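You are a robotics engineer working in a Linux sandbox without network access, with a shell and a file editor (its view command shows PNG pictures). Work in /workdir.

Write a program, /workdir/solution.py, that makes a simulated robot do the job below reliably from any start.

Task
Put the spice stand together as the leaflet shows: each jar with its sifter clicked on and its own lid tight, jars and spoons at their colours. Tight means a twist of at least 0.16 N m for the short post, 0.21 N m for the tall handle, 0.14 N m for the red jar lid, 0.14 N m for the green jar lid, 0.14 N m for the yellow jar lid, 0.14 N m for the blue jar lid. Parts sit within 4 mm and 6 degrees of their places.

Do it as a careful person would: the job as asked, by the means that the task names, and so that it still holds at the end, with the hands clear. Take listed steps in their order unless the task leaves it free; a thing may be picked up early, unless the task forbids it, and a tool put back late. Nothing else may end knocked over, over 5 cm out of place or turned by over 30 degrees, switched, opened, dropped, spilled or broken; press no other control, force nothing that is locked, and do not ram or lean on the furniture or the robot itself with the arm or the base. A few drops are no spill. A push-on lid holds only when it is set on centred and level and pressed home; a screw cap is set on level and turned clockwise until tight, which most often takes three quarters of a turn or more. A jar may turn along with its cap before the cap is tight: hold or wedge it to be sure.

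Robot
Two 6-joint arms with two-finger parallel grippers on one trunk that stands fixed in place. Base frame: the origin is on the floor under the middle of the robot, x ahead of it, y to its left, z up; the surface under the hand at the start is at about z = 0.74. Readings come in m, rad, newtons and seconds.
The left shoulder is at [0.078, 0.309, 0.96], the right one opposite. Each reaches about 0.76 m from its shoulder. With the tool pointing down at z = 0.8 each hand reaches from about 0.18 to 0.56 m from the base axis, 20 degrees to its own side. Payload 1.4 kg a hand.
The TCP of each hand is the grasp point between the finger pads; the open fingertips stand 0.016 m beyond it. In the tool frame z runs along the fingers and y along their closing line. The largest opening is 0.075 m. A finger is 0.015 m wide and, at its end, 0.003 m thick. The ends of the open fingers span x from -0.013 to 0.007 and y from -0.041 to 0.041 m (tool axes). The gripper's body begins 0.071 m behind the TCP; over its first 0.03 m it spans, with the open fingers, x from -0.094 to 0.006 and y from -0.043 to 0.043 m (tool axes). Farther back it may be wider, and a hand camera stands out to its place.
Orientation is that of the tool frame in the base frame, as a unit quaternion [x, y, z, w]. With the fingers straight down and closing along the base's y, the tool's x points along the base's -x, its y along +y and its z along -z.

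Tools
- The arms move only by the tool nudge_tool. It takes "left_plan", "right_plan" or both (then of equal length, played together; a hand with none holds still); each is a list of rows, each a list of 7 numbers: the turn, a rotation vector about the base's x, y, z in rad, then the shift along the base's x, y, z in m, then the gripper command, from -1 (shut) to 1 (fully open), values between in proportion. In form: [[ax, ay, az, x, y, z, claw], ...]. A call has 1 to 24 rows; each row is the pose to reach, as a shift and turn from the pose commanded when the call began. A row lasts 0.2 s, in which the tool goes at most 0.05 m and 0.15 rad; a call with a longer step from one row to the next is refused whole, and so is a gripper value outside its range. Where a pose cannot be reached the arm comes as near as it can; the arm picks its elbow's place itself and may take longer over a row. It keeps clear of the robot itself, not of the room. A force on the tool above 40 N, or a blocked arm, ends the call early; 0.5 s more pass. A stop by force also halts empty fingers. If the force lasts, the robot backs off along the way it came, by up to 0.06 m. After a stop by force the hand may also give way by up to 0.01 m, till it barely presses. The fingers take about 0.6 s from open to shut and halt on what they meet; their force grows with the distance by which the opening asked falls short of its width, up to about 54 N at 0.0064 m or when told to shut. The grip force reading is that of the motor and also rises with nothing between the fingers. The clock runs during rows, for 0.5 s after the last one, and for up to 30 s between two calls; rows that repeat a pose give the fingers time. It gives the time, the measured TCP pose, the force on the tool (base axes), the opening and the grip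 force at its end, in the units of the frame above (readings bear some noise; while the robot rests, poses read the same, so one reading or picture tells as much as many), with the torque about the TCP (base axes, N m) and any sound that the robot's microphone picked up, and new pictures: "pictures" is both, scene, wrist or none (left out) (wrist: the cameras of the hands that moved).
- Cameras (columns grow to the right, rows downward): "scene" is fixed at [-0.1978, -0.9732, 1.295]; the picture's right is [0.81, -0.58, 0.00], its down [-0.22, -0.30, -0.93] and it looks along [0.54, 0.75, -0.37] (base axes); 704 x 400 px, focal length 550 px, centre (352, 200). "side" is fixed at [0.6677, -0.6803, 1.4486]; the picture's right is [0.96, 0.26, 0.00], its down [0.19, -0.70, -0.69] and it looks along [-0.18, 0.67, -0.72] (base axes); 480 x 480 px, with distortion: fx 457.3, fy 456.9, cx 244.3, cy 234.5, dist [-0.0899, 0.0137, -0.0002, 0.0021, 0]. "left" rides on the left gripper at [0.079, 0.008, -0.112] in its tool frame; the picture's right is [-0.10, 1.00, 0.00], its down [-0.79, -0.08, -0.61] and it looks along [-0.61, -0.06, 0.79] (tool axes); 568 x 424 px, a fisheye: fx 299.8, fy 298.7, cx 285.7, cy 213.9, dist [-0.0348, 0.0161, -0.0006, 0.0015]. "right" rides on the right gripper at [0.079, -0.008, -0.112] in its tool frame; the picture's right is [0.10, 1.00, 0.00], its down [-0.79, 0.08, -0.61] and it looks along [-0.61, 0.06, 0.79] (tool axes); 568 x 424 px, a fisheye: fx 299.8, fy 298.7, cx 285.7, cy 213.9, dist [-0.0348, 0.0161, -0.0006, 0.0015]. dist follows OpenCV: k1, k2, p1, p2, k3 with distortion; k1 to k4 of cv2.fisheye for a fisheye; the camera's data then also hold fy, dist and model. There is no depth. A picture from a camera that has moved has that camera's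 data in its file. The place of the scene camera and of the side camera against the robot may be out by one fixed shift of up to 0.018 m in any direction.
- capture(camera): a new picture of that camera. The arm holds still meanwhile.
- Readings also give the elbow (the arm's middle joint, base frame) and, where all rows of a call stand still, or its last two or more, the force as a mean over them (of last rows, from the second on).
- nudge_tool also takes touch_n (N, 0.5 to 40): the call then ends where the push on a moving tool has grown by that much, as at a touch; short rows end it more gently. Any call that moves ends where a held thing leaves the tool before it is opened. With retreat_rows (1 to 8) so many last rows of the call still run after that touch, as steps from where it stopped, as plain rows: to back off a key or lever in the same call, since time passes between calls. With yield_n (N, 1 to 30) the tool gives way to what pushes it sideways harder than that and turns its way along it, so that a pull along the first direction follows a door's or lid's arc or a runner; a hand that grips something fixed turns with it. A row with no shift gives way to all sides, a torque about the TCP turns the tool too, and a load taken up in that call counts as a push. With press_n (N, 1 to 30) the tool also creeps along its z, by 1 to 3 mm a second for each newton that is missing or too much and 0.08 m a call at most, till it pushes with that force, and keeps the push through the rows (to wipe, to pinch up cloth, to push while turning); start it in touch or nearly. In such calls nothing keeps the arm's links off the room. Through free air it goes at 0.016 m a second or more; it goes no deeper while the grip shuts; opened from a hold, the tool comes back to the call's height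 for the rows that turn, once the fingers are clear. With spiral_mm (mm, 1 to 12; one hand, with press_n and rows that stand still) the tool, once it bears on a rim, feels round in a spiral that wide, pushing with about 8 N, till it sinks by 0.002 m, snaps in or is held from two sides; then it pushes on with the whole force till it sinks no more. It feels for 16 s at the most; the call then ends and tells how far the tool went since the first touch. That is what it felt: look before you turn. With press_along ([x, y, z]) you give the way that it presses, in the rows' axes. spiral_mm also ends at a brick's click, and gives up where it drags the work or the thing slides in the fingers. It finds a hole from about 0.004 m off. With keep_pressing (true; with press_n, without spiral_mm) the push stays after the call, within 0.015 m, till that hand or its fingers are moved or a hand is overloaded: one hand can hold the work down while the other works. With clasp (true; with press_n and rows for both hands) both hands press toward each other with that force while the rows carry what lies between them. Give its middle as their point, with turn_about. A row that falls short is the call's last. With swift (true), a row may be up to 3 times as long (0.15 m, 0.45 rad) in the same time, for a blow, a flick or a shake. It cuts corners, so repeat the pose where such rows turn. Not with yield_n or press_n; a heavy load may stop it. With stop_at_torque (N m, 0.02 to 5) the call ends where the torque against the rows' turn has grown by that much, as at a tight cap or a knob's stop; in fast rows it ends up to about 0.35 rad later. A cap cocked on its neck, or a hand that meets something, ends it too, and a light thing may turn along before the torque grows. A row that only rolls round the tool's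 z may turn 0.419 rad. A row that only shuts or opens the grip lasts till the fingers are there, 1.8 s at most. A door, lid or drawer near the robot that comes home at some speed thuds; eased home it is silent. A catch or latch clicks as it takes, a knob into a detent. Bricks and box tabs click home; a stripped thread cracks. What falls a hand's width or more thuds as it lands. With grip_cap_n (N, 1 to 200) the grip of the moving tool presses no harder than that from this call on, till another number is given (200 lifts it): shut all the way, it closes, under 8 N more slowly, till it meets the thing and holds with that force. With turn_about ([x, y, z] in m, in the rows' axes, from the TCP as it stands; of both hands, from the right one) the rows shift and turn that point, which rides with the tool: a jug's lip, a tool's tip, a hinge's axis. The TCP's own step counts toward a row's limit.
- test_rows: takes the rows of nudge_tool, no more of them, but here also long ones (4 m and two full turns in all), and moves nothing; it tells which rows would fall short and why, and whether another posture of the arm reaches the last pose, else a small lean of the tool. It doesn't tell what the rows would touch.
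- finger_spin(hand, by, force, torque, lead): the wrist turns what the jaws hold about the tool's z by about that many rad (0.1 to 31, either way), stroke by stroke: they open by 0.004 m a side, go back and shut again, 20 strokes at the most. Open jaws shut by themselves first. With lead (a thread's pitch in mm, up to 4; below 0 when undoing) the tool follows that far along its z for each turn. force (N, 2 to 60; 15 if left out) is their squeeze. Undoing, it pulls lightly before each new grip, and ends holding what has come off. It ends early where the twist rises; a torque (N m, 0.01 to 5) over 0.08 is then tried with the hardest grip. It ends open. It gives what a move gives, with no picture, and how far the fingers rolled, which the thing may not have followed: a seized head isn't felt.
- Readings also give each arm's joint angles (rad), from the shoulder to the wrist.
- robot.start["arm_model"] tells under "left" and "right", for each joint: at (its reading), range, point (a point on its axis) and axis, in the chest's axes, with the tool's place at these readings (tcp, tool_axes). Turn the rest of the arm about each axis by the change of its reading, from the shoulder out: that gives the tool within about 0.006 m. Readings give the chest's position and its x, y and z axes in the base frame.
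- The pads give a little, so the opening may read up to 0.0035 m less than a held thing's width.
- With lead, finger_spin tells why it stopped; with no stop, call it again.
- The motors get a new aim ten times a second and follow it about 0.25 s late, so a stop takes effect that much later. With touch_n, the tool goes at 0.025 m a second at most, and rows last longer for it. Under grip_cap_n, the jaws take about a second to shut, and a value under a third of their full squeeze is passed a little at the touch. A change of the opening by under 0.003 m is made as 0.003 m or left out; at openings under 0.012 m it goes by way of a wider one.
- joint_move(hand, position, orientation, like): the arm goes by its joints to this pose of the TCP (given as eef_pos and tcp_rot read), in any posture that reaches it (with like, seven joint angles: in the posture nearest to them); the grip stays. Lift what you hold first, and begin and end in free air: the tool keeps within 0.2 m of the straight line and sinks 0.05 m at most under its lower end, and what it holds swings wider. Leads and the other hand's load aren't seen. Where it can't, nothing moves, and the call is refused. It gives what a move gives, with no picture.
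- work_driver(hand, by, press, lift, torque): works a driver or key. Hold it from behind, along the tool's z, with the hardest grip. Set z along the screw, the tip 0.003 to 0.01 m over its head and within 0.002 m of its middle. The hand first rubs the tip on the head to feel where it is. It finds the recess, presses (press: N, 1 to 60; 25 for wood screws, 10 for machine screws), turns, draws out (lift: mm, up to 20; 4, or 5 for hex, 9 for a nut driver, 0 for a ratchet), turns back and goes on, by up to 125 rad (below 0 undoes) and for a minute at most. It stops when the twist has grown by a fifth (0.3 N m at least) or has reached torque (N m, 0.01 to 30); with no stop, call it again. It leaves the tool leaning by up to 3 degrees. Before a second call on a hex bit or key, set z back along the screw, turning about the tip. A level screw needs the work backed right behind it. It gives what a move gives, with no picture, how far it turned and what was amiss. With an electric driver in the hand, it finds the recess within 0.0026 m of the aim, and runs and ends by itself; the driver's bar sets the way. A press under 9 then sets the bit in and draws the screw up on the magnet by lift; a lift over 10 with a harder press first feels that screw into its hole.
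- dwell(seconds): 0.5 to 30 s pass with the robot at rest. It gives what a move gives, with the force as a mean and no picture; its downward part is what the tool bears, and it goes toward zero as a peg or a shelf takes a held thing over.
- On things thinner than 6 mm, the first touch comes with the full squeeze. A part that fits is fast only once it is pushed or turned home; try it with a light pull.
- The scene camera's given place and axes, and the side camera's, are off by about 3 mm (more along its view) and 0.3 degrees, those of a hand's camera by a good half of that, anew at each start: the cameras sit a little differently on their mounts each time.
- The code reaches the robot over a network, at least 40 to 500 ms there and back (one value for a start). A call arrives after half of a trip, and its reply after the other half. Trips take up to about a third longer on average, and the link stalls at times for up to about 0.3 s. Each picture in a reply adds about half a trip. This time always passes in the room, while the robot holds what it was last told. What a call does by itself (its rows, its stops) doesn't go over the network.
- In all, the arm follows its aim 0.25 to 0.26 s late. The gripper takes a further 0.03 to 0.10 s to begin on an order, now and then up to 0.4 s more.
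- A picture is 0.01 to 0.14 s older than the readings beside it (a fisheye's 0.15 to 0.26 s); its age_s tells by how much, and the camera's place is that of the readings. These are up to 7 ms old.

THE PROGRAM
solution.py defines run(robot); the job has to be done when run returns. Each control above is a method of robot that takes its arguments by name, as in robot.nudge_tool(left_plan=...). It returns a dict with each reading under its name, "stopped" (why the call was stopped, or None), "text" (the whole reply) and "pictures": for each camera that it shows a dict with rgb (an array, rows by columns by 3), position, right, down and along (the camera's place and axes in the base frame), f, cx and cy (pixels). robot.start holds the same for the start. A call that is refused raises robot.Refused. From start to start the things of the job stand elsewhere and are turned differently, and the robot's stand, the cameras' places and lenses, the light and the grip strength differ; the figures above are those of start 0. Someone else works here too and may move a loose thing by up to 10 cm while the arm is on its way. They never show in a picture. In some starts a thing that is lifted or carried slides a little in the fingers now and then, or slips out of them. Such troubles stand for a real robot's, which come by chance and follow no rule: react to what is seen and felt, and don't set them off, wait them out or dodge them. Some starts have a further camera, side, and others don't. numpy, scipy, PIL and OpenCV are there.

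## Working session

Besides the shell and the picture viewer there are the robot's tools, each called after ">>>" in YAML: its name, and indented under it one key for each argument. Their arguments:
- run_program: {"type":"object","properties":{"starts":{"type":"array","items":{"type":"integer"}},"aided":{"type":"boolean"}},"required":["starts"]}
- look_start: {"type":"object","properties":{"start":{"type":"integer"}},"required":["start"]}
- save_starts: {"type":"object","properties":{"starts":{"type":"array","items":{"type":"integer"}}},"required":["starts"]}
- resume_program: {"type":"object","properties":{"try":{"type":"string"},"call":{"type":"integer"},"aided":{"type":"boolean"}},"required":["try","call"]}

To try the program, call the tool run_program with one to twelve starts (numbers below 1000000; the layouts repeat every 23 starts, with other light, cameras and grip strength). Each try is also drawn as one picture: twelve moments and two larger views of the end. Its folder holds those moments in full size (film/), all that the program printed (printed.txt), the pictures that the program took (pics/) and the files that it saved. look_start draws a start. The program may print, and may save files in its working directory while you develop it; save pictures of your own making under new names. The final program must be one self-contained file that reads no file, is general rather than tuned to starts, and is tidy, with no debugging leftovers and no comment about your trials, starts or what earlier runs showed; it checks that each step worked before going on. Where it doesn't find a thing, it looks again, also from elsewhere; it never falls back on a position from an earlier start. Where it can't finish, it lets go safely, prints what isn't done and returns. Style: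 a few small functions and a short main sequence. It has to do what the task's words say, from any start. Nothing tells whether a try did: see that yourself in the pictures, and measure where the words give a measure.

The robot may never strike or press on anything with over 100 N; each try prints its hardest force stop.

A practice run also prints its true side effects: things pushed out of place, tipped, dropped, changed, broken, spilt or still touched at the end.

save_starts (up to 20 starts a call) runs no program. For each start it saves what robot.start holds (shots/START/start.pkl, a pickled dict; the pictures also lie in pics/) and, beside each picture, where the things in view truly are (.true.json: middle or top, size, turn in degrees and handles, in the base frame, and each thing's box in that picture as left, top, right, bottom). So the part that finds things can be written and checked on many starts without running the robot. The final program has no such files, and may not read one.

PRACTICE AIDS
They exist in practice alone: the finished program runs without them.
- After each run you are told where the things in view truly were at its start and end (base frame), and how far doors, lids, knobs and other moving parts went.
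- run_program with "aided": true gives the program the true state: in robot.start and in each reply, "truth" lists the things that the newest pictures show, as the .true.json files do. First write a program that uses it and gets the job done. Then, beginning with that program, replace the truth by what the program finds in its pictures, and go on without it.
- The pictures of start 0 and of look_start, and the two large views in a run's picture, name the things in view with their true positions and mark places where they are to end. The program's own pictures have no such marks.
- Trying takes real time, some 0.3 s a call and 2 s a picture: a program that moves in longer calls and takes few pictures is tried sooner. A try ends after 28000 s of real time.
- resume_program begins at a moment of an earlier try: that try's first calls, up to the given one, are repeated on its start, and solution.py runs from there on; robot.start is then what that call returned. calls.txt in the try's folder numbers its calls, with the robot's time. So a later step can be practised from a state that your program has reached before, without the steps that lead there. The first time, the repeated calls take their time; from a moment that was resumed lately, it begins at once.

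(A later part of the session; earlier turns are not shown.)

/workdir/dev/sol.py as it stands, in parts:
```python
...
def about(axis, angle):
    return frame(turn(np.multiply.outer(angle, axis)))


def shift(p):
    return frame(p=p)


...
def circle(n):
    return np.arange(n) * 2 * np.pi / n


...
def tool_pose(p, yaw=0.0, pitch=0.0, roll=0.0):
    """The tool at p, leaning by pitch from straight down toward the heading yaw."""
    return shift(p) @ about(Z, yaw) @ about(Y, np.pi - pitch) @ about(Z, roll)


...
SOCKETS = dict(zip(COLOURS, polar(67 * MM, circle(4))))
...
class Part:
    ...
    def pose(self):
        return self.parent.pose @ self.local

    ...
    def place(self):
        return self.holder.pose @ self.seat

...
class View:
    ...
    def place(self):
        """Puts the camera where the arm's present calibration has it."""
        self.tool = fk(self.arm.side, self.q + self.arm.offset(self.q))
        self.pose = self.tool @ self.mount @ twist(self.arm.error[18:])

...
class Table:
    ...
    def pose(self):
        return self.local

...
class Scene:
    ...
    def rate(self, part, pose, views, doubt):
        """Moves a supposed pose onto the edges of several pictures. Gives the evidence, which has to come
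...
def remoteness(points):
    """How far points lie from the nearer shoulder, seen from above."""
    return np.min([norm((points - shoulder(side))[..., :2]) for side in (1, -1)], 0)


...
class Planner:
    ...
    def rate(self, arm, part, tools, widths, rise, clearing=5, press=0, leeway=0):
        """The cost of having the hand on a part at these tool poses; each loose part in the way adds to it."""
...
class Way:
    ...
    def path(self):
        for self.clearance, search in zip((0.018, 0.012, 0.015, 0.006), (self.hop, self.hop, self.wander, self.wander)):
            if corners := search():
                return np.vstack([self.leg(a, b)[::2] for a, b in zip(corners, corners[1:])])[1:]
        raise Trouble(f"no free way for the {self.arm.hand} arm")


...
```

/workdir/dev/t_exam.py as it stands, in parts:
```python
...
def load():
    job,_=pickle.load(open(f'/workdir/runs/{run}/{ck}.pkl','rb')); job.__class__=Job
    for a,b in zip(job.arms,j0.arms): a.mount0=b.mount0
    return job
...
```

View /workdir/pics/leaf2.jpg

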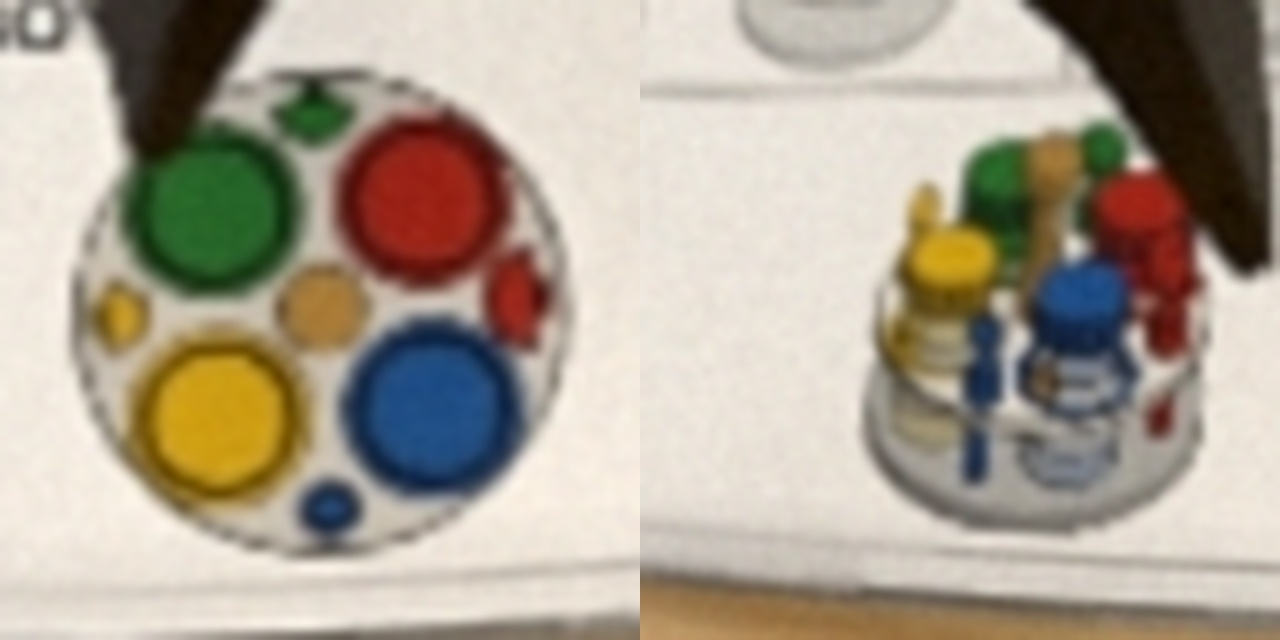

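```bash
cd /workdir; cat src/f_*.py
```

```text
# ---------------------------------------------------------------- planning

SHELF_FRONT, SHELF_TOP = 0.16, 0.86      # the robot's own stand
SKY = TABLE + JAR_TOP + 0.015            # over this height nothing that lies loose can be met
AROUND = (0, 15, 28, 36, 44, 53, 65, 77, 90, 105, 120, 131, 138, 145)
GRIPS = {   # places along the axis as (height, radius, cost), the tool's tilts, depths of the pads, grip force
    "base": ([(23, 3.9, 0)], (0, 15, 30, 42), (12,), 50),
    "post": ([(6, 13.5, 1.5), (13, 13.5, 0.3), (21, 13.5, 0), (30, 13.5, 0), (53, 3.9, 1.5)], AROUND, (15, 9, 3), 40),
    "handle": ([(7, 11, 1.5), (36, 7.4, 0.2), (46, 7.4, 0), (56, 7.3, 0), (84, 15, 1)], AROUND, (13, 8, 3), 40),
    "plate": ([(16, 9.7, 0)], (0, 12, 24, 36, 46), (11,), 45),
    "jar": ([(45, 23, 1), (64, 23, 0), (86, 18, 0.6)], (0, 12, 24, 35, 45, 55, 66, 78), (11, 6), 30),
    "sifter": ([(5, 18.5, 0)], (0, 10, 20, 30, 40, 48), (15.5, 13.5, 12), 25),
    "lid": ([(12, 22.9, 0)], (0, 10, 20, 30, 40, 48), (14, 11, 8), 35),
    "spoon": ([(58, 5.25, 0)], (48, 55, 62, 69, 76, 90), (15, 13, 11), 30),
    "press": ([(8.7, 0, 0)], (0, 10, 20, 30, 40), (16, 17, 18, 19), 40)}
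SPINS = about(Z, circle(24))
PLAY = 5 * MM        # the least room beside each open finger
Grips = namedtuple("Grips", "tools widths costs points blind")
Move = namedtuple("Move", "arm part grip tool goal")
Stroke = namedtuple("Stroke", "arm tool width span cost")
Fit = namedtuple("Fit", "mouth rest slack push spacing")    # mouth, rest: heights where a part enters and is let go
FITS = {kind: Fit(*np.multiply(sizes, [MM, MM, MM, 1, MM])) for kind, *sizes in (
    ("post", 12, 5, 4, 2, 0.55), ("plate", 20, 0, 5, 0.5, 0.8), ("handle", 12, 5, 4, 2, 0.6),
    ("jar", 48, 0, 6, 1.5, 1.1), ("sifter", 6, 1.5, 2, 1.5, 0.55), ("lid", 18.7, 5.5, 7, 1.5, 0.7),
    ("spoon", 62, 15, 10, 0.3, 0.85))}
PRESSES = {"post": 3, "handle": 3, "sifter": 30, "lid": 25}     # newtons downward while a part is worked


def blindness(part, tool, width):
    """The cost of seeing little of a tall part, above all of its lower half, when it is held so."""
    eye = apply(tool, EYE)
    points = part.shape.outline(eye)[:, :3]
    points = points[~hidden(points, eye, part.shape.rods) & ~screened(points, eye, tool, width)]
    lower = (points[:, 2] < part.height / 2).sum()
    return 0 if part.height < 0.05 else 3 * max(1 - lower / 20, 0) ** 2 if len(points) > 17 else np.inf


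@cache
def grips(kind, colour, use=None):
    """The ways to hold a part: tool poses in its frame, by grip and by spin about the gripped axis."""
    part, (places, tilts, depths, _) = Part(kind, colour), GRIPS[use or kind]
    part.parent = namedtuple("Origin", "pose")(np.eye(4))
    tilts = {*(-t for t in tilts), *(t for t in tilts if kind != "spoon" or t > 65)}    # or the fingers meet its bowl
    rows = []
    for centre in SOCKETS.values() if kind == "plate" else [np.zeros(3)]:
        for height, radius, cost in places:
            for tilt in sorted(tilts):
                for depth in depths:
                    point, width = centre + height * MM * Z, 2 * radius * MM
                    tools = shift(point) @ SPINS @ tool_pose(np.zeros(3), 0, tilt * DEG) @ shift(-depth * MM * Z)
                    balls = hand_balls(0, width)
                    gap = (part.distance(apply(tools, balls[:, :3])) - balls[:, 3]).min(1)
                    costs = np.where(gap > -0.4 * MM, cost + 0.004 * depth ** 2, np.inf)
                    if np.isfinite(costs).any():
                        rows.append((tools, width, costs, point, [blindness(part, tools[0], width)]))
    return Grips(*map(np.array, zip(*rows)))


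def patch(parts):
    """The borders of the piece of table on which these parts lie."""
    points = np.vstack([apply(part.pose, part.shape.skin) for part in parts])[:, :2].astype(np.float32)
    return ConvexHull(cv2.approxPolyDP(cv2.convexHull(points), 0.004, True)[:, 0]).equations


def remoteness(points):
    """How far points lie from the nearer shoulder, seen from above."""
    return np.min([norm((points - shoulder(side))[..., :2]) for side in (1, -1)], 0)


def outside(borders, points):
    return points[..., :2] @ borders[:, :2].T + borders[:, 2]


def own_gap(side, centres, radii):
    """How far balls keep from the robot's shelf, the arm's mount and the other arm where it is parked."""
    shelf = np.maximum(centres[..., 0] - SHELF_FRONT, centres[..., 2] - SHELF_TOP)
    mount = np.maximum(norm((centres - shoulder(side))[..., :2]) - 0.06, centres[..., 2] - 1.0)
    other = norm(centres - [0.22, -0.34 * side, 1.08]) - 0.135
    return (np.min([shelf, mount, other], 0) - radii).min(-1) - 0.005


def aim_gap(arm, q, opening, press=0):
    """The same for the pose that has to be commanded to get these joint angles and this push downward.
    The robot also stops where a joint stays too far behind its aim."""
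    ahead = -press * GIVE * jacobian(arm.side, q, fk(arm.side, q)[..., :3, 3])[..., 2, :] if press else 0 * q
    q = q - arm.error[:6] + ahead
    return np.min([own_gap(arm.side, *arm_balls(arm.side, q, opening)) - 0.004 - 0.0002 * press,
                   margin(q) + 0.02, 0.34 - np.abs(ahead).max(-1)], 0)


class Planner:
    """Finds holds, free spots and ways that keep the arms clear of everything. Only the patch of table
    within the hull is known to be free."""

    def __init__(self, scene):
        self.scene, self.hull, self.taboo = scene, np.array([[0, 0, -1.0]]), []
        self.random, self.whim, self.ghosts = np.random.default_rng(0), 0, []

    def fixed_gap(self, arm, centres, radii):
        """How far balls keep from the table, from what may stand around the patch, and from the robot."""
        height, beyond = centres[..., 2] - self.scene.table.pose[2, 3], outside(self.hull, centres) - 0.025
        slope = (height[..., None] - 1.7 * beyond) / 2
        around = np.where(self.hull[:, 0] > 0.35, slope, np.maximum(slope, height[..., None] - 0.045)).min(-1)
        room = np.minimum(np.where(beyond.max(-1) > 0, around, 1), height) - radii
        return np.minimum(room.min(-1), own_gap(arm.side, centres, radii))

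    @staticmethod
    def part_gaps(parts, centres, radii):
        """How far balls keep from each of the parts, up to 25 mm."""
        gaps = np.full((*centres.shape[:-2], len(parts)), 0.025)
        low, high = centres.min(-2) - 0.07, centres.max(-2) + 0.07
        for k, part in enumerate(parts):
            close = ((low < part.middle + part.reach) & (high > part.middle - part.reach)).all(-1)
            points = centres[close]
            near = norm(points - part.middle) < part.reach + radii + 0.025
            gap = np.full(near.shape, np.inf)
            gap[near] = part.distance(points[near])
            gaps[close, k] = np.minimum((gap - radii).min(-1), 0.025)
        return gaps

    @staticmethod
    def balls(arm, q, opening):
        """Centres and radii of the arm and its load."""
        centres, radii = arm_balls(arm.side, q, opening)
        if not arm.load:
            return centres, radii
        skin = apply(fk(arm.side, q) @ arm.load.local, arm.load.shape.skin)
        return np.concatenate([centres, skin], -2), np.r_[radii, np.zeros(skin.shape[-2])]

    def gap(self, arm, q, opening):
        """How far the arm and its load keep from everything."""
        centres, radii = self.balls(arm, q, opening)
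        gaps = self.part_gaps([part for part in self.scene.known if part is not arm.load], centres, radii)
        return np.min([self.fixed_gap(arm, centres, radii), aim_gap(arm, q, opening), gaps.min(-1, initial=1)], 0)

    def depth(self, arm, q):
        """How far the arm or its load reaches down under the SKY."""
        centres, radii = self.balls(arm, q, OPEN)
        return np.maximum(SKY - (centres[..., 2] - radii).min(-1), 0)

    def shortfall(self, arm, tools, widths):
        """How far back from these tool poses the hand has to stay for its open fingers to clear the table."""
        tips = hand_balls(arm.side, widths + 2 * PLAY)[..., np.r_[0:3, len(FINGER):len(FINGER) + 3], :]
        low = (apply(tools, tips[..., :3])[..., 2] - tips[..., 3]).min(-1) - self.scene.table.pose[2, 3]
        return np.maximum(1 * MM - low, 0) / np.maximum(-tools[..., 2, 2], 0.2)

    def rate(self, arm, part, tools, widths, rise, clearing=5, press=0, leeway=0):
        """The cost of having the hand on a part at these tool poses; each loose part in the way adds to it."""
        ways = np.stack([tools, tools @ shift(-0.025 * Z), tools @ shift(-0.06 * Z), shift(rise * Z) @ tools], 1)
        q, spare = ik(arm.side, ways)
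        others = [other for other in self.scene.known if other is not part] + self.ghosts
        costs = np.full(len(tools), np.inf)
        ok = np.flatnonzero(spare.min(1) > 0.07 - 13 * leeway)
        ok = ok[self.fixed_gap(arm, *arm_balls(arm.side, q[ok, 0], widths[ok])) > -0.3 * MM - leeway]
        for way, force in ((0, 0), (2, 0), (0, press))[:3 if press else 2]:
            ok = ok[aim_gap(arm, q[ok, way], widths[ok] + 2 * PLAY * (not force), force) > -leeway]
        centres, radii = arm_balls(arm.side, q[ok], widths[ok, None] + 2 * PLAY)
        body = slice(2 * len(FINGER), None)
        fixed = self.fixed_gap(arm, centres[..., body, :], radii[body]).min(1)
        gaps = self.part_gaps(others, centres, radii).min(1)
        blocked = (gaps < 0.5 * MM - leeway) & np.array([other.loose for other in others], bool)
        least = np.minimum(fixed, np.where(blocked, 1, gaps).min(1, initial=1))
        costs[ok] = (np.where(least > 0.5 * MM - leeway, 0, np.inf) + np.maximum(1 - least / 0.008, 0) ** 2
                     + np.where(blocked, clearing, 0).sum(1) + 6 * np.maximum(0.3 - spare[ok].min(1), 0)
                     + 0.8 * (1 + tools[ok, 2, 2]) + 3 * tools[ok, 2, 1] ** 2
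                     + (self.shortfall(arm, tools[ok], widths[ok]) / (3 * MM)) ** 2)
        return costs

    def holds(self, part, pose, rise=0.03, clearing=5, use=None, press=0):
        """The cost of each arm, grip and spin on a part at this pose."""
        ways = grips(part.kind, part.colour, use)
        own = ways.costs
        if part.spins(pose) and part.parent is not part.holder:
            own = np.broadcast_to(own.min(1, keepdims=True), own.shape)
        costs = np.full((2, *own.shape), np.inf)
        grip, spin = np.nonzero(np.isfinite(own))
        for k, arm in enumerate(self.scene.arms):
            tools = pose @ ways.tools[grip, spin]
            costs[k, grip, spin] = self.rate(arm, part, tools, ways.widths[grip], rise, clearing, press)
        others = [other for other in self.scene.known if other is not part]
        skin = apply(pose, part.shape.skin)
        crowding = 1 - self.part_gaps(others, skin[None], np.zeros(len(skin))).min(initial=0.025) / 0.025
        return costs + own / 2 + crowding + self.whim * self.random.random((2, len(own), 1))

    def stroke(self, part, use=None, spans=range(2, 16)):
        """The hold that best works a seated part, and the clockwise angle by which it can turn it at a time."""
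        ways = grips(part.kind, part.colour, use)
        costs = self.holds(part, part.pose, 0.005, np.inf, use, PRESSES[part.kind]) + 8 * (1 + ways.tools[..., 2, 2])
        costs[:, ways.widths < ways.widths.max()] = np.inf
        worst = np.maximum.accumulate([np.roll(costs, step, 2) for step in range(16)])
        total = np.array([worst[span] + 20 / max(span, 1) for span in spans])
        span, k, grip, spin = np.unravel_index(total.argmin(), total.shape)
        arm = self.scene.arms[k]
        return Stroke(arm, ways.tools[grip, spin], ways.widths[grip], spans[span] * 15 * DEG, total.min())

    def facings(self):
        """The turns of the plate on its post that best let the hands work at all lids and sockets,
        even if it ends up turned a little more or less."""
        model = Planner(Scene(self.scene.arms))
        scene, model.hull, yaws, costs = model.scene, self.hull, circle(24)[:6], []
        scene.put(scene.base, self.scene.post.pose @ inv(scene.post.seat), self.scene.table, np.zeros(6))
        for yaw in yaws:
            scene.plate.seat = shift(POST_TOP * Z) @ about(Z, yaw)
            for part in sum(scene.steps[:-1], []):
                scene.put(part, part.place, part.holder, np.zeros(6))
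            works = [model.stroke(lid).cost for lid in scene.lids]
            works += [2 * model.holds(spoon, spoon.place @ shift(FITS["spoon"].rest * Z), 0.06, np.inf).min()
                      for spoon in scene.spoons]
            costs.append(np.minimum(works, 50).sum())
        return yaws[np.argsort(costs + 0.25 * (np.roll(costs, 1) + np.roll(costs, -1))), None] + circle(4)

    def hemmed(self, part, pose):
        """Whether no hand could take a part from here once the stand is built."""
        stand = Part("stand")
        stand.parent, self.ghosts = self.scene.base, [stand]
        cost = self.holds(part, pose).min()
        self.ghosts = []
        return cost == np.inf

    def room(self, part, avoid):
        """How far each point of the GRID keeps from the other parts, the circles to avoid and the patch's borders."""
        free = (outside(self.hull, GRID).max(-1) < 0.02).astype(np.uint8)
        for other in self.scene.known:
            if other is not part:
                cv2.fillConvexPoly(free, cv2.convexHull(cells(apply(other.pose, other.shape.skin))), 0)
        for centre, radius in [*avoid, *self.taboo]:
            cv2.circle(free, cells(centre).tolist(), int(radius / CELL), 0, -1)
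        return CELL * cv2.distanceTransform(free, cv2.DIST_L2, 5)

    def spots(self, part, avoid, count=5, turns=6):
        """Poses in which a part could wait on the table: the roomiest few for each way to stand or lie."""
        room, poses = np.minimum(self.room(part, avoid) - part.radius, 0.06), []
        awkward = 0.4 * np.maximum(np.abs(remoteness(GRID) - 0.4) - 0.06, 0)
        rests = [part.rest(False)] * (part.kind != "spoon")
        if part.long or part.lying:
            rests += [about(Z, yaw) @ part.rest(True) for yaw in circle(turns) + 0.2 + self.whim]
        for rest in rests:
            axis = apply(rest, np.outer(np.linspace(0, part.height, 5), Z))[:, :2]
            least = np.min([np.roll(room, steps, (0, 1)) for steps in np.rint(-axis / CELL).astype(int)], 0)
            merit = np.where(least > 0.01, least - awkward, -1)
            for _ in range(count):
                if merit.max() > -1:
                    point = GRID.reshape(-1, 3)[merit.argmax()]
                    merit[around(point, 0.06)] = -1
                    poses.append(self.scene.table.spot(point) @ rest)
        return poses

    def route(self, part, goals, rise, avoid):
        """The cheapest chain of picks and set-downs that brings a part to one of the goals."""
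        def node(pose, rise=0.03):
            costs = self.holds(part, pose, rise)
            puts = costs + ways.blind if pose[2, 2] > 0.7 else costs
            return pose, costs, puts.min(2, keepdims=True) if part.spins(pose) else puts

        def cost(chain):
            return sum(3 + (a[1] + b[2]).min() for a, b in zip(chain, chain[1:]))

        def cheapest(chains):
            return min(chains, key=cost)

        ways, moves = grips(part.kind, part.colour), []
        rolls = np.arange(3 if part.round and part.lying else 1) * 5 * DEG
        first = min(map(node, part.pose @ about(Z, rolls)), key=lambda start: start[1].min())
        ends = [node(goal, rise) for goal in goals]
        chain = cheapest([[first, end] for end in ends])
        for excess, count, turns in ((6.5, 5, 6), (20, 12, 12)):
            if cost(chain) > excess + first[1].min() + min(end[2].min() for end in ends):
                stops = [stop for stop in map(node, self.spots(part, avoid, count, turns)) if stop[1].min() < np.inf]
                tails = [cheapest([[stop, end] for end in ends]) for stop in stops]
                tails += [cheapest([[stop, *tail] for tail in tails]) for stop in stops]
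                chain = cheapest([chain] + [[first, *tail] for tail in tails])
        if not np.isfinite(cost(chain)):
            return []
        for a, b in zip(chain, chain[1:]):
            arm, grip, spin = np.unravel_index((a[1] + b[2]).argmin(), a[1].shape)
            last = b[1][arm, grip].argmin() if part.spins(b[0]) else spin
            tools = np.stack([a[0] @ ways.tools[grip, spin], b[0] @ ways.tools[grip, last]])
            moves.append((Move(self.scene.arms[arm], part, grip, inv(part.pose) @ tools[0], b[0]), tools))
        return moves

    def clearing(self, blocker, avoid, depth):
        """The next move that takes a part out of the way."""
        spots = self.spots(blocker, avoid, 4 if blocker.lying else 6) if depth < 2 else []
        spots = [spot for spot in spots if not self.hemmed(blocker, spot)] or spots
        return self.next_move(blocker, spots, 0.03, avoid, depth + 1) if spots else None

    def unblock(self, moves, rise, avoid, depth):
        """The first of these moves, or, where a part is in their way, the move that clears it."""
        base, blockers = self.scene.base, []
        avoid = [*avoid, (base.middle, base.radius + 0.022)]
        for move, tools in moves:
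            arm, part = move.arm, move.part
            others = [other for other in self.scene.known if other is not part and other.loose]
            width = 0 if move.grip is None else grips(part.kind, part.colour).widths[move.grip] + 2 * PLAY
            ways = [tools, shift(rise * Z) @ tools, tools @ shift(-0.025 * Z), tools @ shift(-0.06 * Z)]
            q = ik(arm.side, np.vstack(ways))[0]
            gaps = self.part_gaps(others, *arm_balls(arm.side, q, width)).min(0)
            blockers += [other for other, gap in zip(others, gaps) if gap < 0.5 * MM]
            centres, radii = arm_balls(arm.side, q, OPEN)
            avoid += [(c, r) for row in centres for c, r in zip(row, radii) if c[2] - r < SKY]
            avoid.append((apply(move.goal, part.height / 2 * Z), part.reach))
        return self.clearing(blockers[0], avoid, depth) if blockers else moves[0][0]

    def next_move(self, part, goals, rise, avoid=(), depth=0):
        """The first move on a part's way to one of the goals: its own, or that of a part in the way."""
        base = self.scene.base
        if moves := self.route(part, goals, rise, [*avoid, (base.middle, base.radius + 0.022)]):
            return self.unblock(moves, rise, avoid, depth)
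        return self.pull(part) if remoteness(part.middle) > 0.55 and part.kind not in ("jar", "plate") else None

    def berth(self):
        """The next move that brings the base within easy reach: its own, or that of a part in its way."""
        base, others = self.scene.base, [part for part in self.scene.known if part is not self.scene.base]
        points = GRID[::3, ::3].reshape(-1, 3)
        inside = outside(self.hull, points).max(-1) < -0.06
        points = points[inside & (remoteness(points) < 0.44) & (points[:, 0] > 0.375)]
        steps = (points - base.middle) * [1, 1, 0]
        lanes = base.middle + np.linspace(0, 1, 6)[:, None] * steps[:, None]
        skins = [apply(part.pose, part.shape.skin) for part in others]
        gaps = np.array([norm((lanes[:, :, None] - skin)[..., :2]).min(-1) for skin in skins])
        blocked = gaps.min(-1) < np.minimum(gaps[..., 0] - 0.004, base.radius + 0.022)
        costs = 25 * norm(steps) + [{"plate": 99, "jar": 1.5}.get(part.kind, 1) for part in others] @ blocked
        best = (costs + self.whim * self.random.random(len(costs))).argmin()
        avoid = [(point, base.radius + 0.025) for point in lanes[best]]
        if blocked[:, best].any():
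            moves = (self.clearing(others[k], avoid, 0) for k in np.flatnonzero(blocked[:, best]))
            return next(filter(None, moves), None)
        goal, ways = shift(steps[best]) @ base.pose, grips("base", None)
        costs = self.holds(base, base.pose, 0.005) + self.holds(base, goal, 0.005)
        k, grip, spin = np.unravel_index(costs.argmin(), costs.shape)
        move = Move(self.scene.arms[k], base, grip, ways.tools[grip, spin], goal)
        return self.unblock([(move, np.stack([base.pose, goal]) @ move.tool)], 0.005, avoid, 0)

    def pull(self, part):
        """A move that draws a far part nearer, with the shut fingertips bearing on its top."""
        yaw, pitch, roll = (a.ravel() * DEG for a in np.meshgrid(
            [-15, 0, 15], [35, 45, 55, 62, 67, 72], [-105, -90, -60, 0, 60, 90, 105]))
        height, radius, _ = np.array(min(GRIPS[part.kind][0], key=lambda place: place[2])) * MM
        top = apply(part.pose, height * Z) + radius * Z if part.lying else apply(part.pose, part.height * Z)
        best, least = None, np.inf
        for arm in self.scene.arms:
            back = unit((shoulder(arm.side) - part.middle) * [1, 1, 0])
            spot = top + 0.003 * Z
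            tools = tool_pose(spot, np.arctan2(-back[1], -back[0]) + yaw, pitch, roll) @ shift(-14.5 * MM * Z)
            ways = np.stack([tools, shift(0.015 * Z) @ tools, shift(0.05 * back) @ tools], 1)
            q, spare = ik(arm.side, ways)
            centres, radii = arm_balls(arm.side, q, 0)
            others = [other for other in self.scene.known if other is not part]
            blocked = self.part_gaps(others, centres, radii).min(1) < 0.003
            costs = (blocked @ [5 if other.loose else 99 for other in others] + 10 * np.maximum(0.2 - spare.min(1), 0)
                     + pitch + np.abs(yaw) + self.whim * self.random.random(len(yaw)))
            costs[(spare.min(1) < 0.02) | (self.fixed_gap(arm, centres, radii).min(1) < 0.002)] = np.inf
            if costs.min() < min(least, 99):
                k, least = costs.argmin(), costs.min()
                best = Move(arm, part, None, inv(part.pose) @ tools[k], shift(0.05 * back) @ part.pose), ways[k]
        return best and self.unblock([best], 0.015, [], 0)

    def vantages(self, part, count, arms=None):
        """Arms and tool poses that show a part closely, each from another side."""
        yaw, pitch, roll, back = (a.ravel() for a in np.meshgrid(
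            [-0.6, 0, 0.6], [0, 0.35, 0.7, 1.0], [-1.6, -0.8, 0, 0.8, 1.6], [0.09, 0.12, 0.15, 0.19, 0.23]))
        options = []
        for arm in arms or [arm for arm in self.scene.arms if not arm.load]:
            heading = np.arctan2(*(part.middle - shoulder(arm.side))[1::-1])
            tools = tool_pose(part.middle, heading + yaw, pitch, roll) @ shift(np.outer(-back, Z))
            q, spare = ik(arm.side, tools)
            q = q[spare > 0.12]
            for tool in fk(arm.side, q[(self.gap(arm, q, OPEN) > 0.02) & (self.depth(arm, q) == 0)]):
                eye = apply(tool, EYE)
                covered = hidden(apply(part.pose, part.shape.skin), eye, self.scene.rods(but=part)).mean()
                options.append([norm(eye - part.middle) / 0.08 + 6 * covered, unit(eye - part.middle), arm, tool])
        chosen = []
        while options and len(chosen) < count:
            _, sight, *place = min(options, key=lambda option: option[0])
            chosen.append(place)
            for option in options:
                option[0] += 4 * max(option[1] @ sight, 0) ** 2
        return chosen

    def descent(self, arm, tool):
        """Heights over a pose from which to look on the way down: first from the SKY, then from the pose."""
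        rises = np.arange(0.02, self.depth(arm, ik(arm.side, tool)[0]) + 0.015, 0.01)
        q, spare = ik(arm.side, shift(np.outer(rises, Z)) @ tool)
        clear = self.gap(arm, q, arm.gap if arm.load else arm.opening) > 0.008
        return [*rises[(spare > 0.07) & clear][-1:], 0]


class Way:
    """A way for an arm to the joint angles in end that leads over or round everything, and keeps a jar upright."""

    def __init__(self, planner, arm, end):
        self.planner, self.arm, self.ends = planner, arm, np.array([arm.joints, end])
        self.opening = arm.gap if arm.load else arm.opening
        self.jar = arm.load and arm.load.kind == "jar" and not arm.load.lying
        self.tools, self.rooms = fk(arm.side, self.ends), planner.gap(arm, self.ends, self.opening)
        self.limits = LIMITS.T + [[0.06, 0.06, 0.36, 0.06, 0.06, 0.06], [-0.06] * 6]
        self.clearance = 0.018

    def solve(self, tools):
        return np.clip(ik(self.arm.side, tools)[0], *self.limits)

    def tilts(self, tools):
        """The turns that would set the held jar upright."""
        axes = (tools @ self.arm.load.local)[..., :3, 2]
        return unit(np.cross(axes, Z)) * np.arccos(np.minimum(axes[..., 2:], 1))

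    def level(self, q):
        """The nearest joint angles that tilt the jar no more than it is tilted at the ends."""
        if not self.jar:
            return q
        tools = fk(self.arm.side, q)
        tilts = self.tilts(tools)
        excess = unit(tilts) * np.maximum(norm(tilts) - norm(self.tilts(self.tools)).max(), 0)[..., None]
        return self.solve(frame(turn(excess) @ tools[..., :3, :3], tools[..., :3, 3]))

    def leg(self, a, b):
        rows = int(stride(*fk(self.arm.side, np.array([a, b]))) / (0.55 if self.arm.load else 0.72) + 1)
        return np.vstack([a, self.level(np.linspace(a, b, 2 * rows + 1)[1:-1]), b])

    def free(self, *corners):
        """Whether the arm keeps its distance along these corners; near an end it keeps what it has there."""
        path = np.vstack([self.leg(a, b) for a, b in zip(corners, corners[1:])])
        tools = fk(self.arm.side, path)
        if self.jar and (norm(self.tilts(tools)).max() > norm(self.tilts(self.tools)).max() + 15 * DEG
                         or stride(tools[:-1], tools[1:]).max() > 1):
            return False
        gone = np.array([stride(end, tools) for end in self.tools])
        needed = np.minimum(self.clearance, (self.rooms[:, None] + self.clearance / 3 * gone).min(0) - 0.002)
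        return (self.planner.gap(self.arm, path, self.opening) >= needed).all()

    def hop(self):
        """The lowest free way that goes up, across and down, if need be by the arm's own side."""
        A, B = self.tools
        across = stride(shift((B - A)[2, 3] * Z) @ A, B) > 1
        ups, downs = np.array([0, 0.03, 0.06, 0.1, 0.15]) + across * self.planner.depth(self.arm, self.ends)[:, None]
        aside = tool_pose([0.33, 0.2 * self.arm.side, 1.04], -0.35 * self.arm.side, 0.3)
        for via in ([], [aside]):
            for up, down in sorted(((a, b) for a in ups for b in downs), key=sum):
                tools = [shift(up * Z) @ A] * int(up > 0) + via + [shift(down * Z) @ B] * int(down > 0)
                if self.free(*(corners := [self.ends[0], *map(self.solve, tools), self.ends[1]])):
                    return corners
        return None

    def wander(self):
        """Grows a tree of free legs from each end, till the two can be joined."""
        random, trees = self.planner.random, [[[q]] for q in self.ends]
        bounds = np.clip([self.ends.min(0) - 0.6, self.ends.max(0) + 0.6], *self.limits)
        for k in range(800):
            aim, own = random.uniform(*bounds), k % 2
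            branch = min(trees[own], key=lambda b: norm(b[-1] - aim))
            branch = [*branch, self.level(branch[-1] + random.uniform(0.08, 0.6) * unit(aim - branch[-1]))]
            if self.free(*branch[-2:]):
                trees[own].append(branch)
                mate = min(trees[1 - own], key=lambda b: norm(b[-1] - branch[-1]))
                if self.free(branch[-1], mate[-1]):
                    return self.shorten(mate + branch[::-1] if own else branch + mate[::-1])
        return None

    def shorten(self, corners):
        k = next((k for k in range(len(corners) - 1, 1, -1) if self.free(corners[0], corners[k])), 1)
        return corners[:1] + self.shorten(corners[k:]) if len(corners) > 1 else corners

    def path(self):
        for self.clearance, search in zip((0.018, 0.012, 0.015, 0.006), (self.hop, self.hop, self.wander, self.wander)):
            if corners := search():
                return np.vstack([self.leg(a, b)[::2] for a, b in zip(corners, corners[1:])])[1:]
        raise Trouble(f"no free way for the {self.arm.hand} arm")
```

```bash
cd /workdir; cat src/a_*.py | sed -n 1,141p; cat dev/t_way.py | head -60; cat dev/ed.py
```

```text
"""Puts the spice stand together: post, plate, handle, jars, sifters, lids, spoons."""
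from collections import namedtuple
from functools import cache

import cv2
import numpy as np
from scipy.spatial import ConvexHull
from scipy.spatial.transform import Rotation

# ---------------------------------------------------------------- geometry

X, Y, Z = np.eye(3)
TABLE = 0.74
MM = 0.001


def norm(v):
    return np.linalg.norm(v, axis=-1)


def unit(v):
    return v / np.maximum(norm(v), 1e-12)[..., None]


def turn(v):
    v = np.asarray(v, float)
    return Rotation.from_rotvec(v.reshape(-1, 3)).as_matrix().reshape(v.shape[:-1] + (3, 3))


def rotvec(R):
    return Rotation.from_matrix(R[..., :3, :3]).as_rotvec()


def frame(R=np.eye(3), p=np.zeros(3)):
    T = np.zeros(np.broadcast_shapes(np.shape(R)[:-2], np.shape(p)[:-1]) + (4, 4))
    T[..., :3, :3], T[..., :3, 3], T[..., 3, 3] = R, p, 1
    return T


def about(axis, angle):
    return frame(turn(np.multiply.outer(angle, axis)))


def shift(p):
    return frame(p=p)


def twist(v):
    return frame(turn(v[:3]), v[3:6])


def inv(T):
    return np.linalg.inv(T)


def apply(T, points):
    return points @ np.swapaxes(T[..., :3, :3], -1, -2) + (T[:3, 3] if T.ndim == 2 else T[..., None, :3, 3])


def polar(radius, angle):
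    return np.stack([radius * np.cos(angle), radius * np.sin(angle), 0 * radius * angle], -1)


def circle(n):
    return np.arange(n) * 2 * np.pi / n


def adjoint(T):
    """Maps a small turn and shift in the frame T to the same motion in the base frame."""
    R = T[:3, :3]
    return np.block([[R, np.zeros((3, 3))], [np.cross(T[:3, 3], R.T).T, R]])


def tool_pose(p, yaw=0.0, pitch=0.0, roll=0.0):
    """The tool at p, leaning by pitch from straight down toward the heading yaw."""
    return shift(p) @ about(Z, yaw) @ about(Y, np.pi - pitch) @ about(Z, roll)


# ---------------------------------------------------------------- kinematics

LIMITS = np.array([[-2.58, 3.01], [-1.53, 2.05], [0.035, 3.05], [-1.535, 1.535], [0.035, 3.10], [-2.06, 2.06]])


def shoulder(side):
    return np.array([0.06, 0.3 * side, 0.96])


def links(side, q):
    """The frames of the six joints and of the tool, for one or many sets of joint angles."""
    steps = [shift(shoulder(side)) @ about(Z, -side * q[..., 0]),
             shift(0.02 * X) @ about(Y, q[..., 1]),
             shift(0.264 * Z) @ about(Y, q[..., 2] - np.pi / 2),
             shift([0.245, 0, 0.06]) @ about(Y, q[..., 3] - np.pi / 2),
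             shift(-0.074 * Z) @ about(X, side * (q[..., 4] - np.pi / 2)),
             about(Z, side * q[..., 5]),
             about(Y, np.pi) @ shift([0.044, 0, 0.1663])]
    for k in range(1, 7):
        steps[k] = steps[k - 1] @ steps[k]
    return steps


def fk(side, q):
    return links(side, q)[-1]


def screws(side, q):
    """The motion (turn, then shift of the base origin) that each joint gives the tool."""
    chain = links(side, q)
    axes = np.stack([T[..., :3, :3] @ axis for T, axis in zip(chain, (-side * Z, Y, Y, Y, side * X, side * Z))], -1)
    return np.concatenate([axes, np.cross(np.stack([T[..., :3, 3] for T in chain[:6]], -1), axes, axis=-2)], -2)


def jacobian(side, q, point):
    S = screws(side, q)
    return S[..., 3:, :] + np.cross(S[..., :3, :], point[..., None], axis=-2)


def margin(q):
    """How far (rad) the joints keep from their limits."""
    return np.minimum(q - LIMITS[:, 0], LIMITS[:, 1] - q).min(-1)


def ik(side, T):
    """Joint angles for one or many tool poses, and how far (rad) they keep from any limit."""
    x, z = T[..., :3, 0], T[..., :3, 2]
    hub = T[..., :3, 3] - 0.044 * x - 0.1663 * z - shoulder(side)
    heading = np.arctan2(hub[..., 1], hub[..., 0])
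    out, across = polar(1, heading), polar(1, heading + np.pi / 2)
    pitch = np.arctan2((z * out).sum(-1), -z[..., 2])
    swing = np.arcsin(np.clip((z * across).sum(-1), -1, 1))
    unrolled = -np.cos(pitch)[..., None] * out - np.sin(pitch)[..., None] * Z
    roll = np.arctan2((np.cross(unrolled, x) * z).sum(-1), (unrolled * x).sum(-1))
    r = norm(hub[..., :2]) - 0.02 - 0.074 * np.sin(pitch)
    h = hub[..., 2] + 0.074 * np.cos(pitch)
    upper, fore, crook = 0.264, np.hypot(0.245, 0.06), np.arctan2(0.06, 0.245)
    stretch = (r * r + h * h - upper ** 2 - fore ** 2) / (2 * upper * fore)
    bend = np.arccos(np.clip(stretch, -1, 1))
    lift = np.arctan2(r, h) - np.arctan2(fore * np.sin(bend), upper + fore * np.cos(bend))
    q = np.stack([-side * heading, lift, bend + crook, np.pi - pitch - lift - bend - crook,
                  np.pi / 2 + side * swing, -side * roll], -1)
    return q, np.minimum(margin(q), np.where(stretch < 1, 0.4 * bend, 1 - stretch))
"""dry run that saves the state at each planning failure to /tmp/fail_LAYOUT_K.pkl"""
import sys; sys.path[:0]=['/workdir/dev','/workdir']
from t_dry import *
import t_dry,traceback
K=[0]; S=['']
def dump(kind,*obj):
    job=JOB[0]; rb=job.robot; job.robot=None; keep=[(a.robot,a.reply) for a in job.arms]
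    for a in job.arms: a.robot=a.reply=None
    pickle.dump((job,*obj),open(f'/tmp/fail/{S[0]}_{K[0]}_{kind}.pkl','wb')); K[0]+=1
    job.robot=rb
    for a,(r,p) in zip(job.arms,keep): a.robot,a.reply=r,p
JOB=[None]; _att=Job.attempt
def att(self,*a): JOB[0]=self; return _att(self,*a)
Job.attempt=att
_way=Way.path
def way(self):
    try: return _way(self)
    except Trouble:
        if K[0]<4: dump('way',self.arm,self.ends[1],[f.name for f in traceback.extract_stack()][-7:-1])
        raise
Way.path=way
_wander=Way.wander
def wander(self):
    t=time.time(); c=_wander(self); OUT.append('~%s/%.1fs'%(c and len(c),time.time()-t)); return c
Way.wander=wander
_nm=Job.next_move
def nm(self,part):
    try: return _nm(self,part)
    except Trouble:
        if self.planner.whim==0: dump('move',part)
        raise
Job.next_move=nm
_b=Planner.berth
def b(self):
    m=_b(self)
    if m is None and self.whim==0: dump('berth')
    return m
Planner.berth=b
_send=Arm.send
def send(self,aims,*a,**k):
    n=len(OUT); _send(self,aims,*a,**k)
    if len(OUT)>n: OUT[-1]='BODY(%s,%.0f)'%('>'.join(f.name for f in traceback.extract_stack()[-6:-1]),1e3*own_gap(self.side,*arm_balls(self.side,np.array(aims),self.opening)).min())
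Arm.send=send
import os; os.makedirs('/tmp/fail',exist_ok=True)
for s in sys.argv[1:]: S[0]=s; K[0]=0; dry(s)
import glob
def path(f): return f if '/' in f else glob.glob('/workdir/src/'+f+'*')[0]
def sub(f,a,b):
    f=path(f); s=open(f).read(); assert s.count(a)==1,(f,s.count(a),a); open(f,'w').write(s.replace(a,b))
def cut(f,a,b,new):
    """replace from the start of a up to (not including) b"""
    f=path(f); s=open(f).read(); assert s.count(a)==1,(f,s.count(a),a); i=s.index(a); j=s.index(b,i+1) if b else len(s); open(f,'w').write(s[:i]+new+s[j:])
```

```bash
cd /workdir; cat > dev/t_yaw.py <<'E'
"""estimated spoon yaw at the last checkpoint against the true end yaw (red, green, yellow, blue) and plate yaw"""
import sys,glob,pickle; sys.path[:0]=['/workdir/dev','/workdir']
from sol import *
TRUE={115:(5,-10,-147,-175,-129),118:(-15,-33,175,163,-136),120:(5,-180,-150,20,-40),121:(-31,5,-140,167,-118),124:(-105,-15,-168,167,-133),126:(6,9,-140,-162,-138),129:(-7,-178,-170,-121,-62),131:(10,6,-169,-167,-143),132:(24,-31,-177,-175,-145),134:(32,21,-159,-163,-132),135:(-23,144,-177,-68,-69),137:(8,7,-151,-179,-116)}
wrap=lambda a:(a+180)%360-180
def last(s):
    job,n=pickle.load(open(sorted(glob.glob(f'/workdir/runs/049_start{s}/ck_*.pkl'))[-1],'rb'))
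    return job
if __name__=='__main__':
  for s,t in TRUE.items():
    job=last(s); sp={p.colour:p for p in job.scene.spoons}; yaw=lambda T:np.degrees(np.arctan2(T[1,0],T[0,0]))
    print(s,'plate %.1f'%wrap(yaw(job.scene.plate.pose)-t[4]),*['%s %.0f (to go %.0f)'%(c,wrap(yaw(sp[c].pose)-t[k]+90),wrap(np.degrees(np.arctan2(*SOCKETS[c][1::-1]))-yaw(sp[c].local))) for k,c in enumerate(('red','green','yellow','blue')) if sp[c].seated])
E
python3 dev/t_yaw.py
```

```text
115 plate 89.3 red -2 (to go -42) green 179 (to go -119) yellow 10 (to go -83)
118 plate 90.0 red -0 (to go -31) green -1 (to go 78) yellow 162 (to go 157)
120 plate 90.9 red -152 (to go -162) green -1 (to go -38) yellow 5 (to go 16)
121 plate 90.8 red 1 (to go 3) green 2 (to go 56) yellow 2 (to go -69)
124 plate 88.1 red 159 (to go -99) green 8 (to go 52) blue 154 (to go -95)
126 plate 90.1 green 130 (to go -97) yellow 6 (to go -94) blue -6 (to go 30)
129 plate 90.7 red 2 (to go 34) green 141 (to go 156) yellow 156 (to go -138)
131 plate 88.0 red 1 (to go -66) green 0 (to go 29) yellow -166 (to go 100)
132 plate 93.0 red 2 (to go -78) green 4 (to go 65) yellow 29 (to go -84)
134 plate 91.3 green 158 (to go -129) yellow 21 (to go -83) blue -147 (to go 179)
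135 plate 88.8 red 2 (to go 40) green -2 (to go -32) yellow 158 (to go -141)
137 plate 89.4 green -2 (to go 59) yellow 3 (to go -58) blue 173 (to go -111)
```

```bash
cd /workdir; cat > dev/t_cover.py <<'E'
import sys; sys.path[:0]=['/workdir/dev','/workdir']
from t_yaw import *
import time
def pinches(colour):
    length, r = np.multiply(SPOONS[colour], MM)
    spin, tilt, depth = (a.ravel() for a in np.meshgrid(circle(4), np.arange(-3, 4) * 14 * DEG, [12.5, 15.5]))
    flat = np.abs(np.sin(spin)) > 0.5
    points = np.outer(np.where(flat, 4.5*MM - r/2, 3*MM),X)+(length - r)*Z
    return shift(points) @ about(Z, spin) @ tool_pose(np.zeros(3), 0, tilt) @ shift(np.outer(-depth*MM,Z)), np.where(flat, r, 2*r),flat
for s in TRUE:
    job=last(s); sc=job.scene; pl=job.planner; t=time.time()
    for p in sc.spoons:
        sc.put(p,p.place@about(Z,np.arctan2(*SOCKETS[p.colour][1::-1])),p.holder,np.zeros(6)); p.seated=True
    for p in sc.spoons:
        T,W,F=pinches(p.colour); tools=(p.pose@about(Z,circle(24)))[:,None]@T
        C=np.array([pl.rate(a,p,tools.reshape(-1,4,4),np.tile(W,24),0.005,np.inf).reshape(24,-1) for a in job.arms])
        C2=np.maximum(C,np.roll(C,-1,1))
        f=lambda m:''.join('.' if not np.isfinite(c) else str(min(9,int(c))) for c in C2[...,m].min((0,2)))
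        print(s,'%6s'%p.colour,'%.2f'%remoteness(p.middle),'flat',f(F),'edge',f(~F))
    print('%.1fs'%(time.time()-t))
E
python3 dev/t_cover.py
```

```text
115  green 0.48 flat 000..1000000000..0000000 edge 000000001..2100000011..1
115 yellow 0.51 flat 000000000000000000000000 edge 0000000001..000000000000
115   blue 0.43 flat 000000000000000000000000 edge 000000000000000000000000
115    red 0.39 flat 000000000000000000000000 edge 0....00..........0.....0
1.4s
118  green 0.46 flat 000000000000000000000000 edge 0....1000011....00000010
118 yellow 0.50 flat 000000000000000000000000 edge 000111000000110000000000
118   blue 0.43 flat 000000000000000000000000 edge 000000000000000000000000
118    red 0.38 flat 000000000000000000000000 edge 0....000...0....001...00
1.7s
120  green 0.46 flat 000000000000000000000000 edge 01....00........000....0
120 yellow 0.38 flat 000000000000000000000000 edge 000000000000000000000000
120   blue 0.42 flat 000000000000000000000000 edge 000000000000000000000000
120    red 0.50 flat 000000000000000000000000 edge 0....001........00.....0
1.6s
121  green 0.52 flat 000000000000000000000000 edge 000000000.....0000.....0
121 yellow 0.45 flat 000000000000000000000000 edge 000000000..11000000..000
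121   blue 0.39 flat 000000000000000000000000 edge 000000000000000000000000
121    red 0.43 flat 000000000000000000000000 edge 00...000...00...00....00
1.6s
124  green 0.49 flat 000..1000000000..1000000 edge 000000001...1100000....1
124 yellow 0.52 flat 000000000000000000000000 edge 001...000011..1.10000000
124   blue 0.44 flat 000000000000000000000000 edge 000000000000000000000000
124    red 0.40 flat 000000000000000000000000 edge 0....000...0....10....00
1.1s
126  green 0.50 flat 000000000000000000000000 edge 0000000.1...111100...110
126 yellow 0.46 flat 000000010000000000010000 edge 111...000000.11000000000
126   blue 0.37 flat 000000000000000000000000 edge 000000000000000000000000
126    red 0.42 flat 000000000000000000000000 edge 00...00....00...00....00
1.4s
129  green 0.50 flat 000000000000000000000000 edge 0..011000011...000000000
129 yellow 0.41 flat 000000000000000000000000 edge 000000000000000000000000
129   blue 0.39 flat 000000000000000000000000 edge 000000000000000000000000
129    red 0.45 flat 0000000000000000001..000 edge 2....000.........0....10
1.6s
131  green 0.41 flat 000000000000000000000000 edge 000000000..0000000....00
131 yellow 0.42 flat 000000000000000000000000 edge 000000000000000000000000
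131   blue 0.34 flat 000000000000000000000000 edge 000000000000000000000000
131    red 0.35 flat 000000000000000000000000 edge 00...000...00...000...10
2.2s
132  green 0.40 flat 000000000000000000000000 edge 000000000000000000000000
132 yellow 0.46 flat 000000000000000000000000 edge 0000000000..000000000000
132   blue 0.39 flat 000000000000000000000000 edge 000000000000000000000000
132    red 0.33 flat 000000000000000000000000 edge 0....00....0.....0....00
1.9s
134  green 0.46 flat 000000000000000000000000 edge 0....0000121....000..110
134 yellow 0.49 flat 000000000000000000000000 edge 000000000000000000000000
134   blue 0.42 flat 000000000000000000000000 edge 000000000000000000000000
134    red 0.38 flat 000000000000000000000000 edge 0....00....1....00.....0
1.7s
135  green 0.51 flat 000000000000000000000000 edge 011...000011...000000000
135 yellow 0.45 flat 000000000000000000000000 edge 000000000000000000000000
135   blue 0.38 flat 000000000000000000000000 edge 000000000000000000000000
135    red 0.43 flat 000000000000000000110000 edge 1....000...1.....0....00
1.6s
137  green 0.40 flat 000000000000000000000000 edge 0....0000000....00000000
137 yellow 0.42 flat 000000000000000000000000 edge 000110000000000000000000
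137   blue 0.33 flat 000000000000000000000000 edge 000000000000000000000000
137    red 0.30 flat 000000000000000000000000 edge 0....00..........0.....0
2.0s
```

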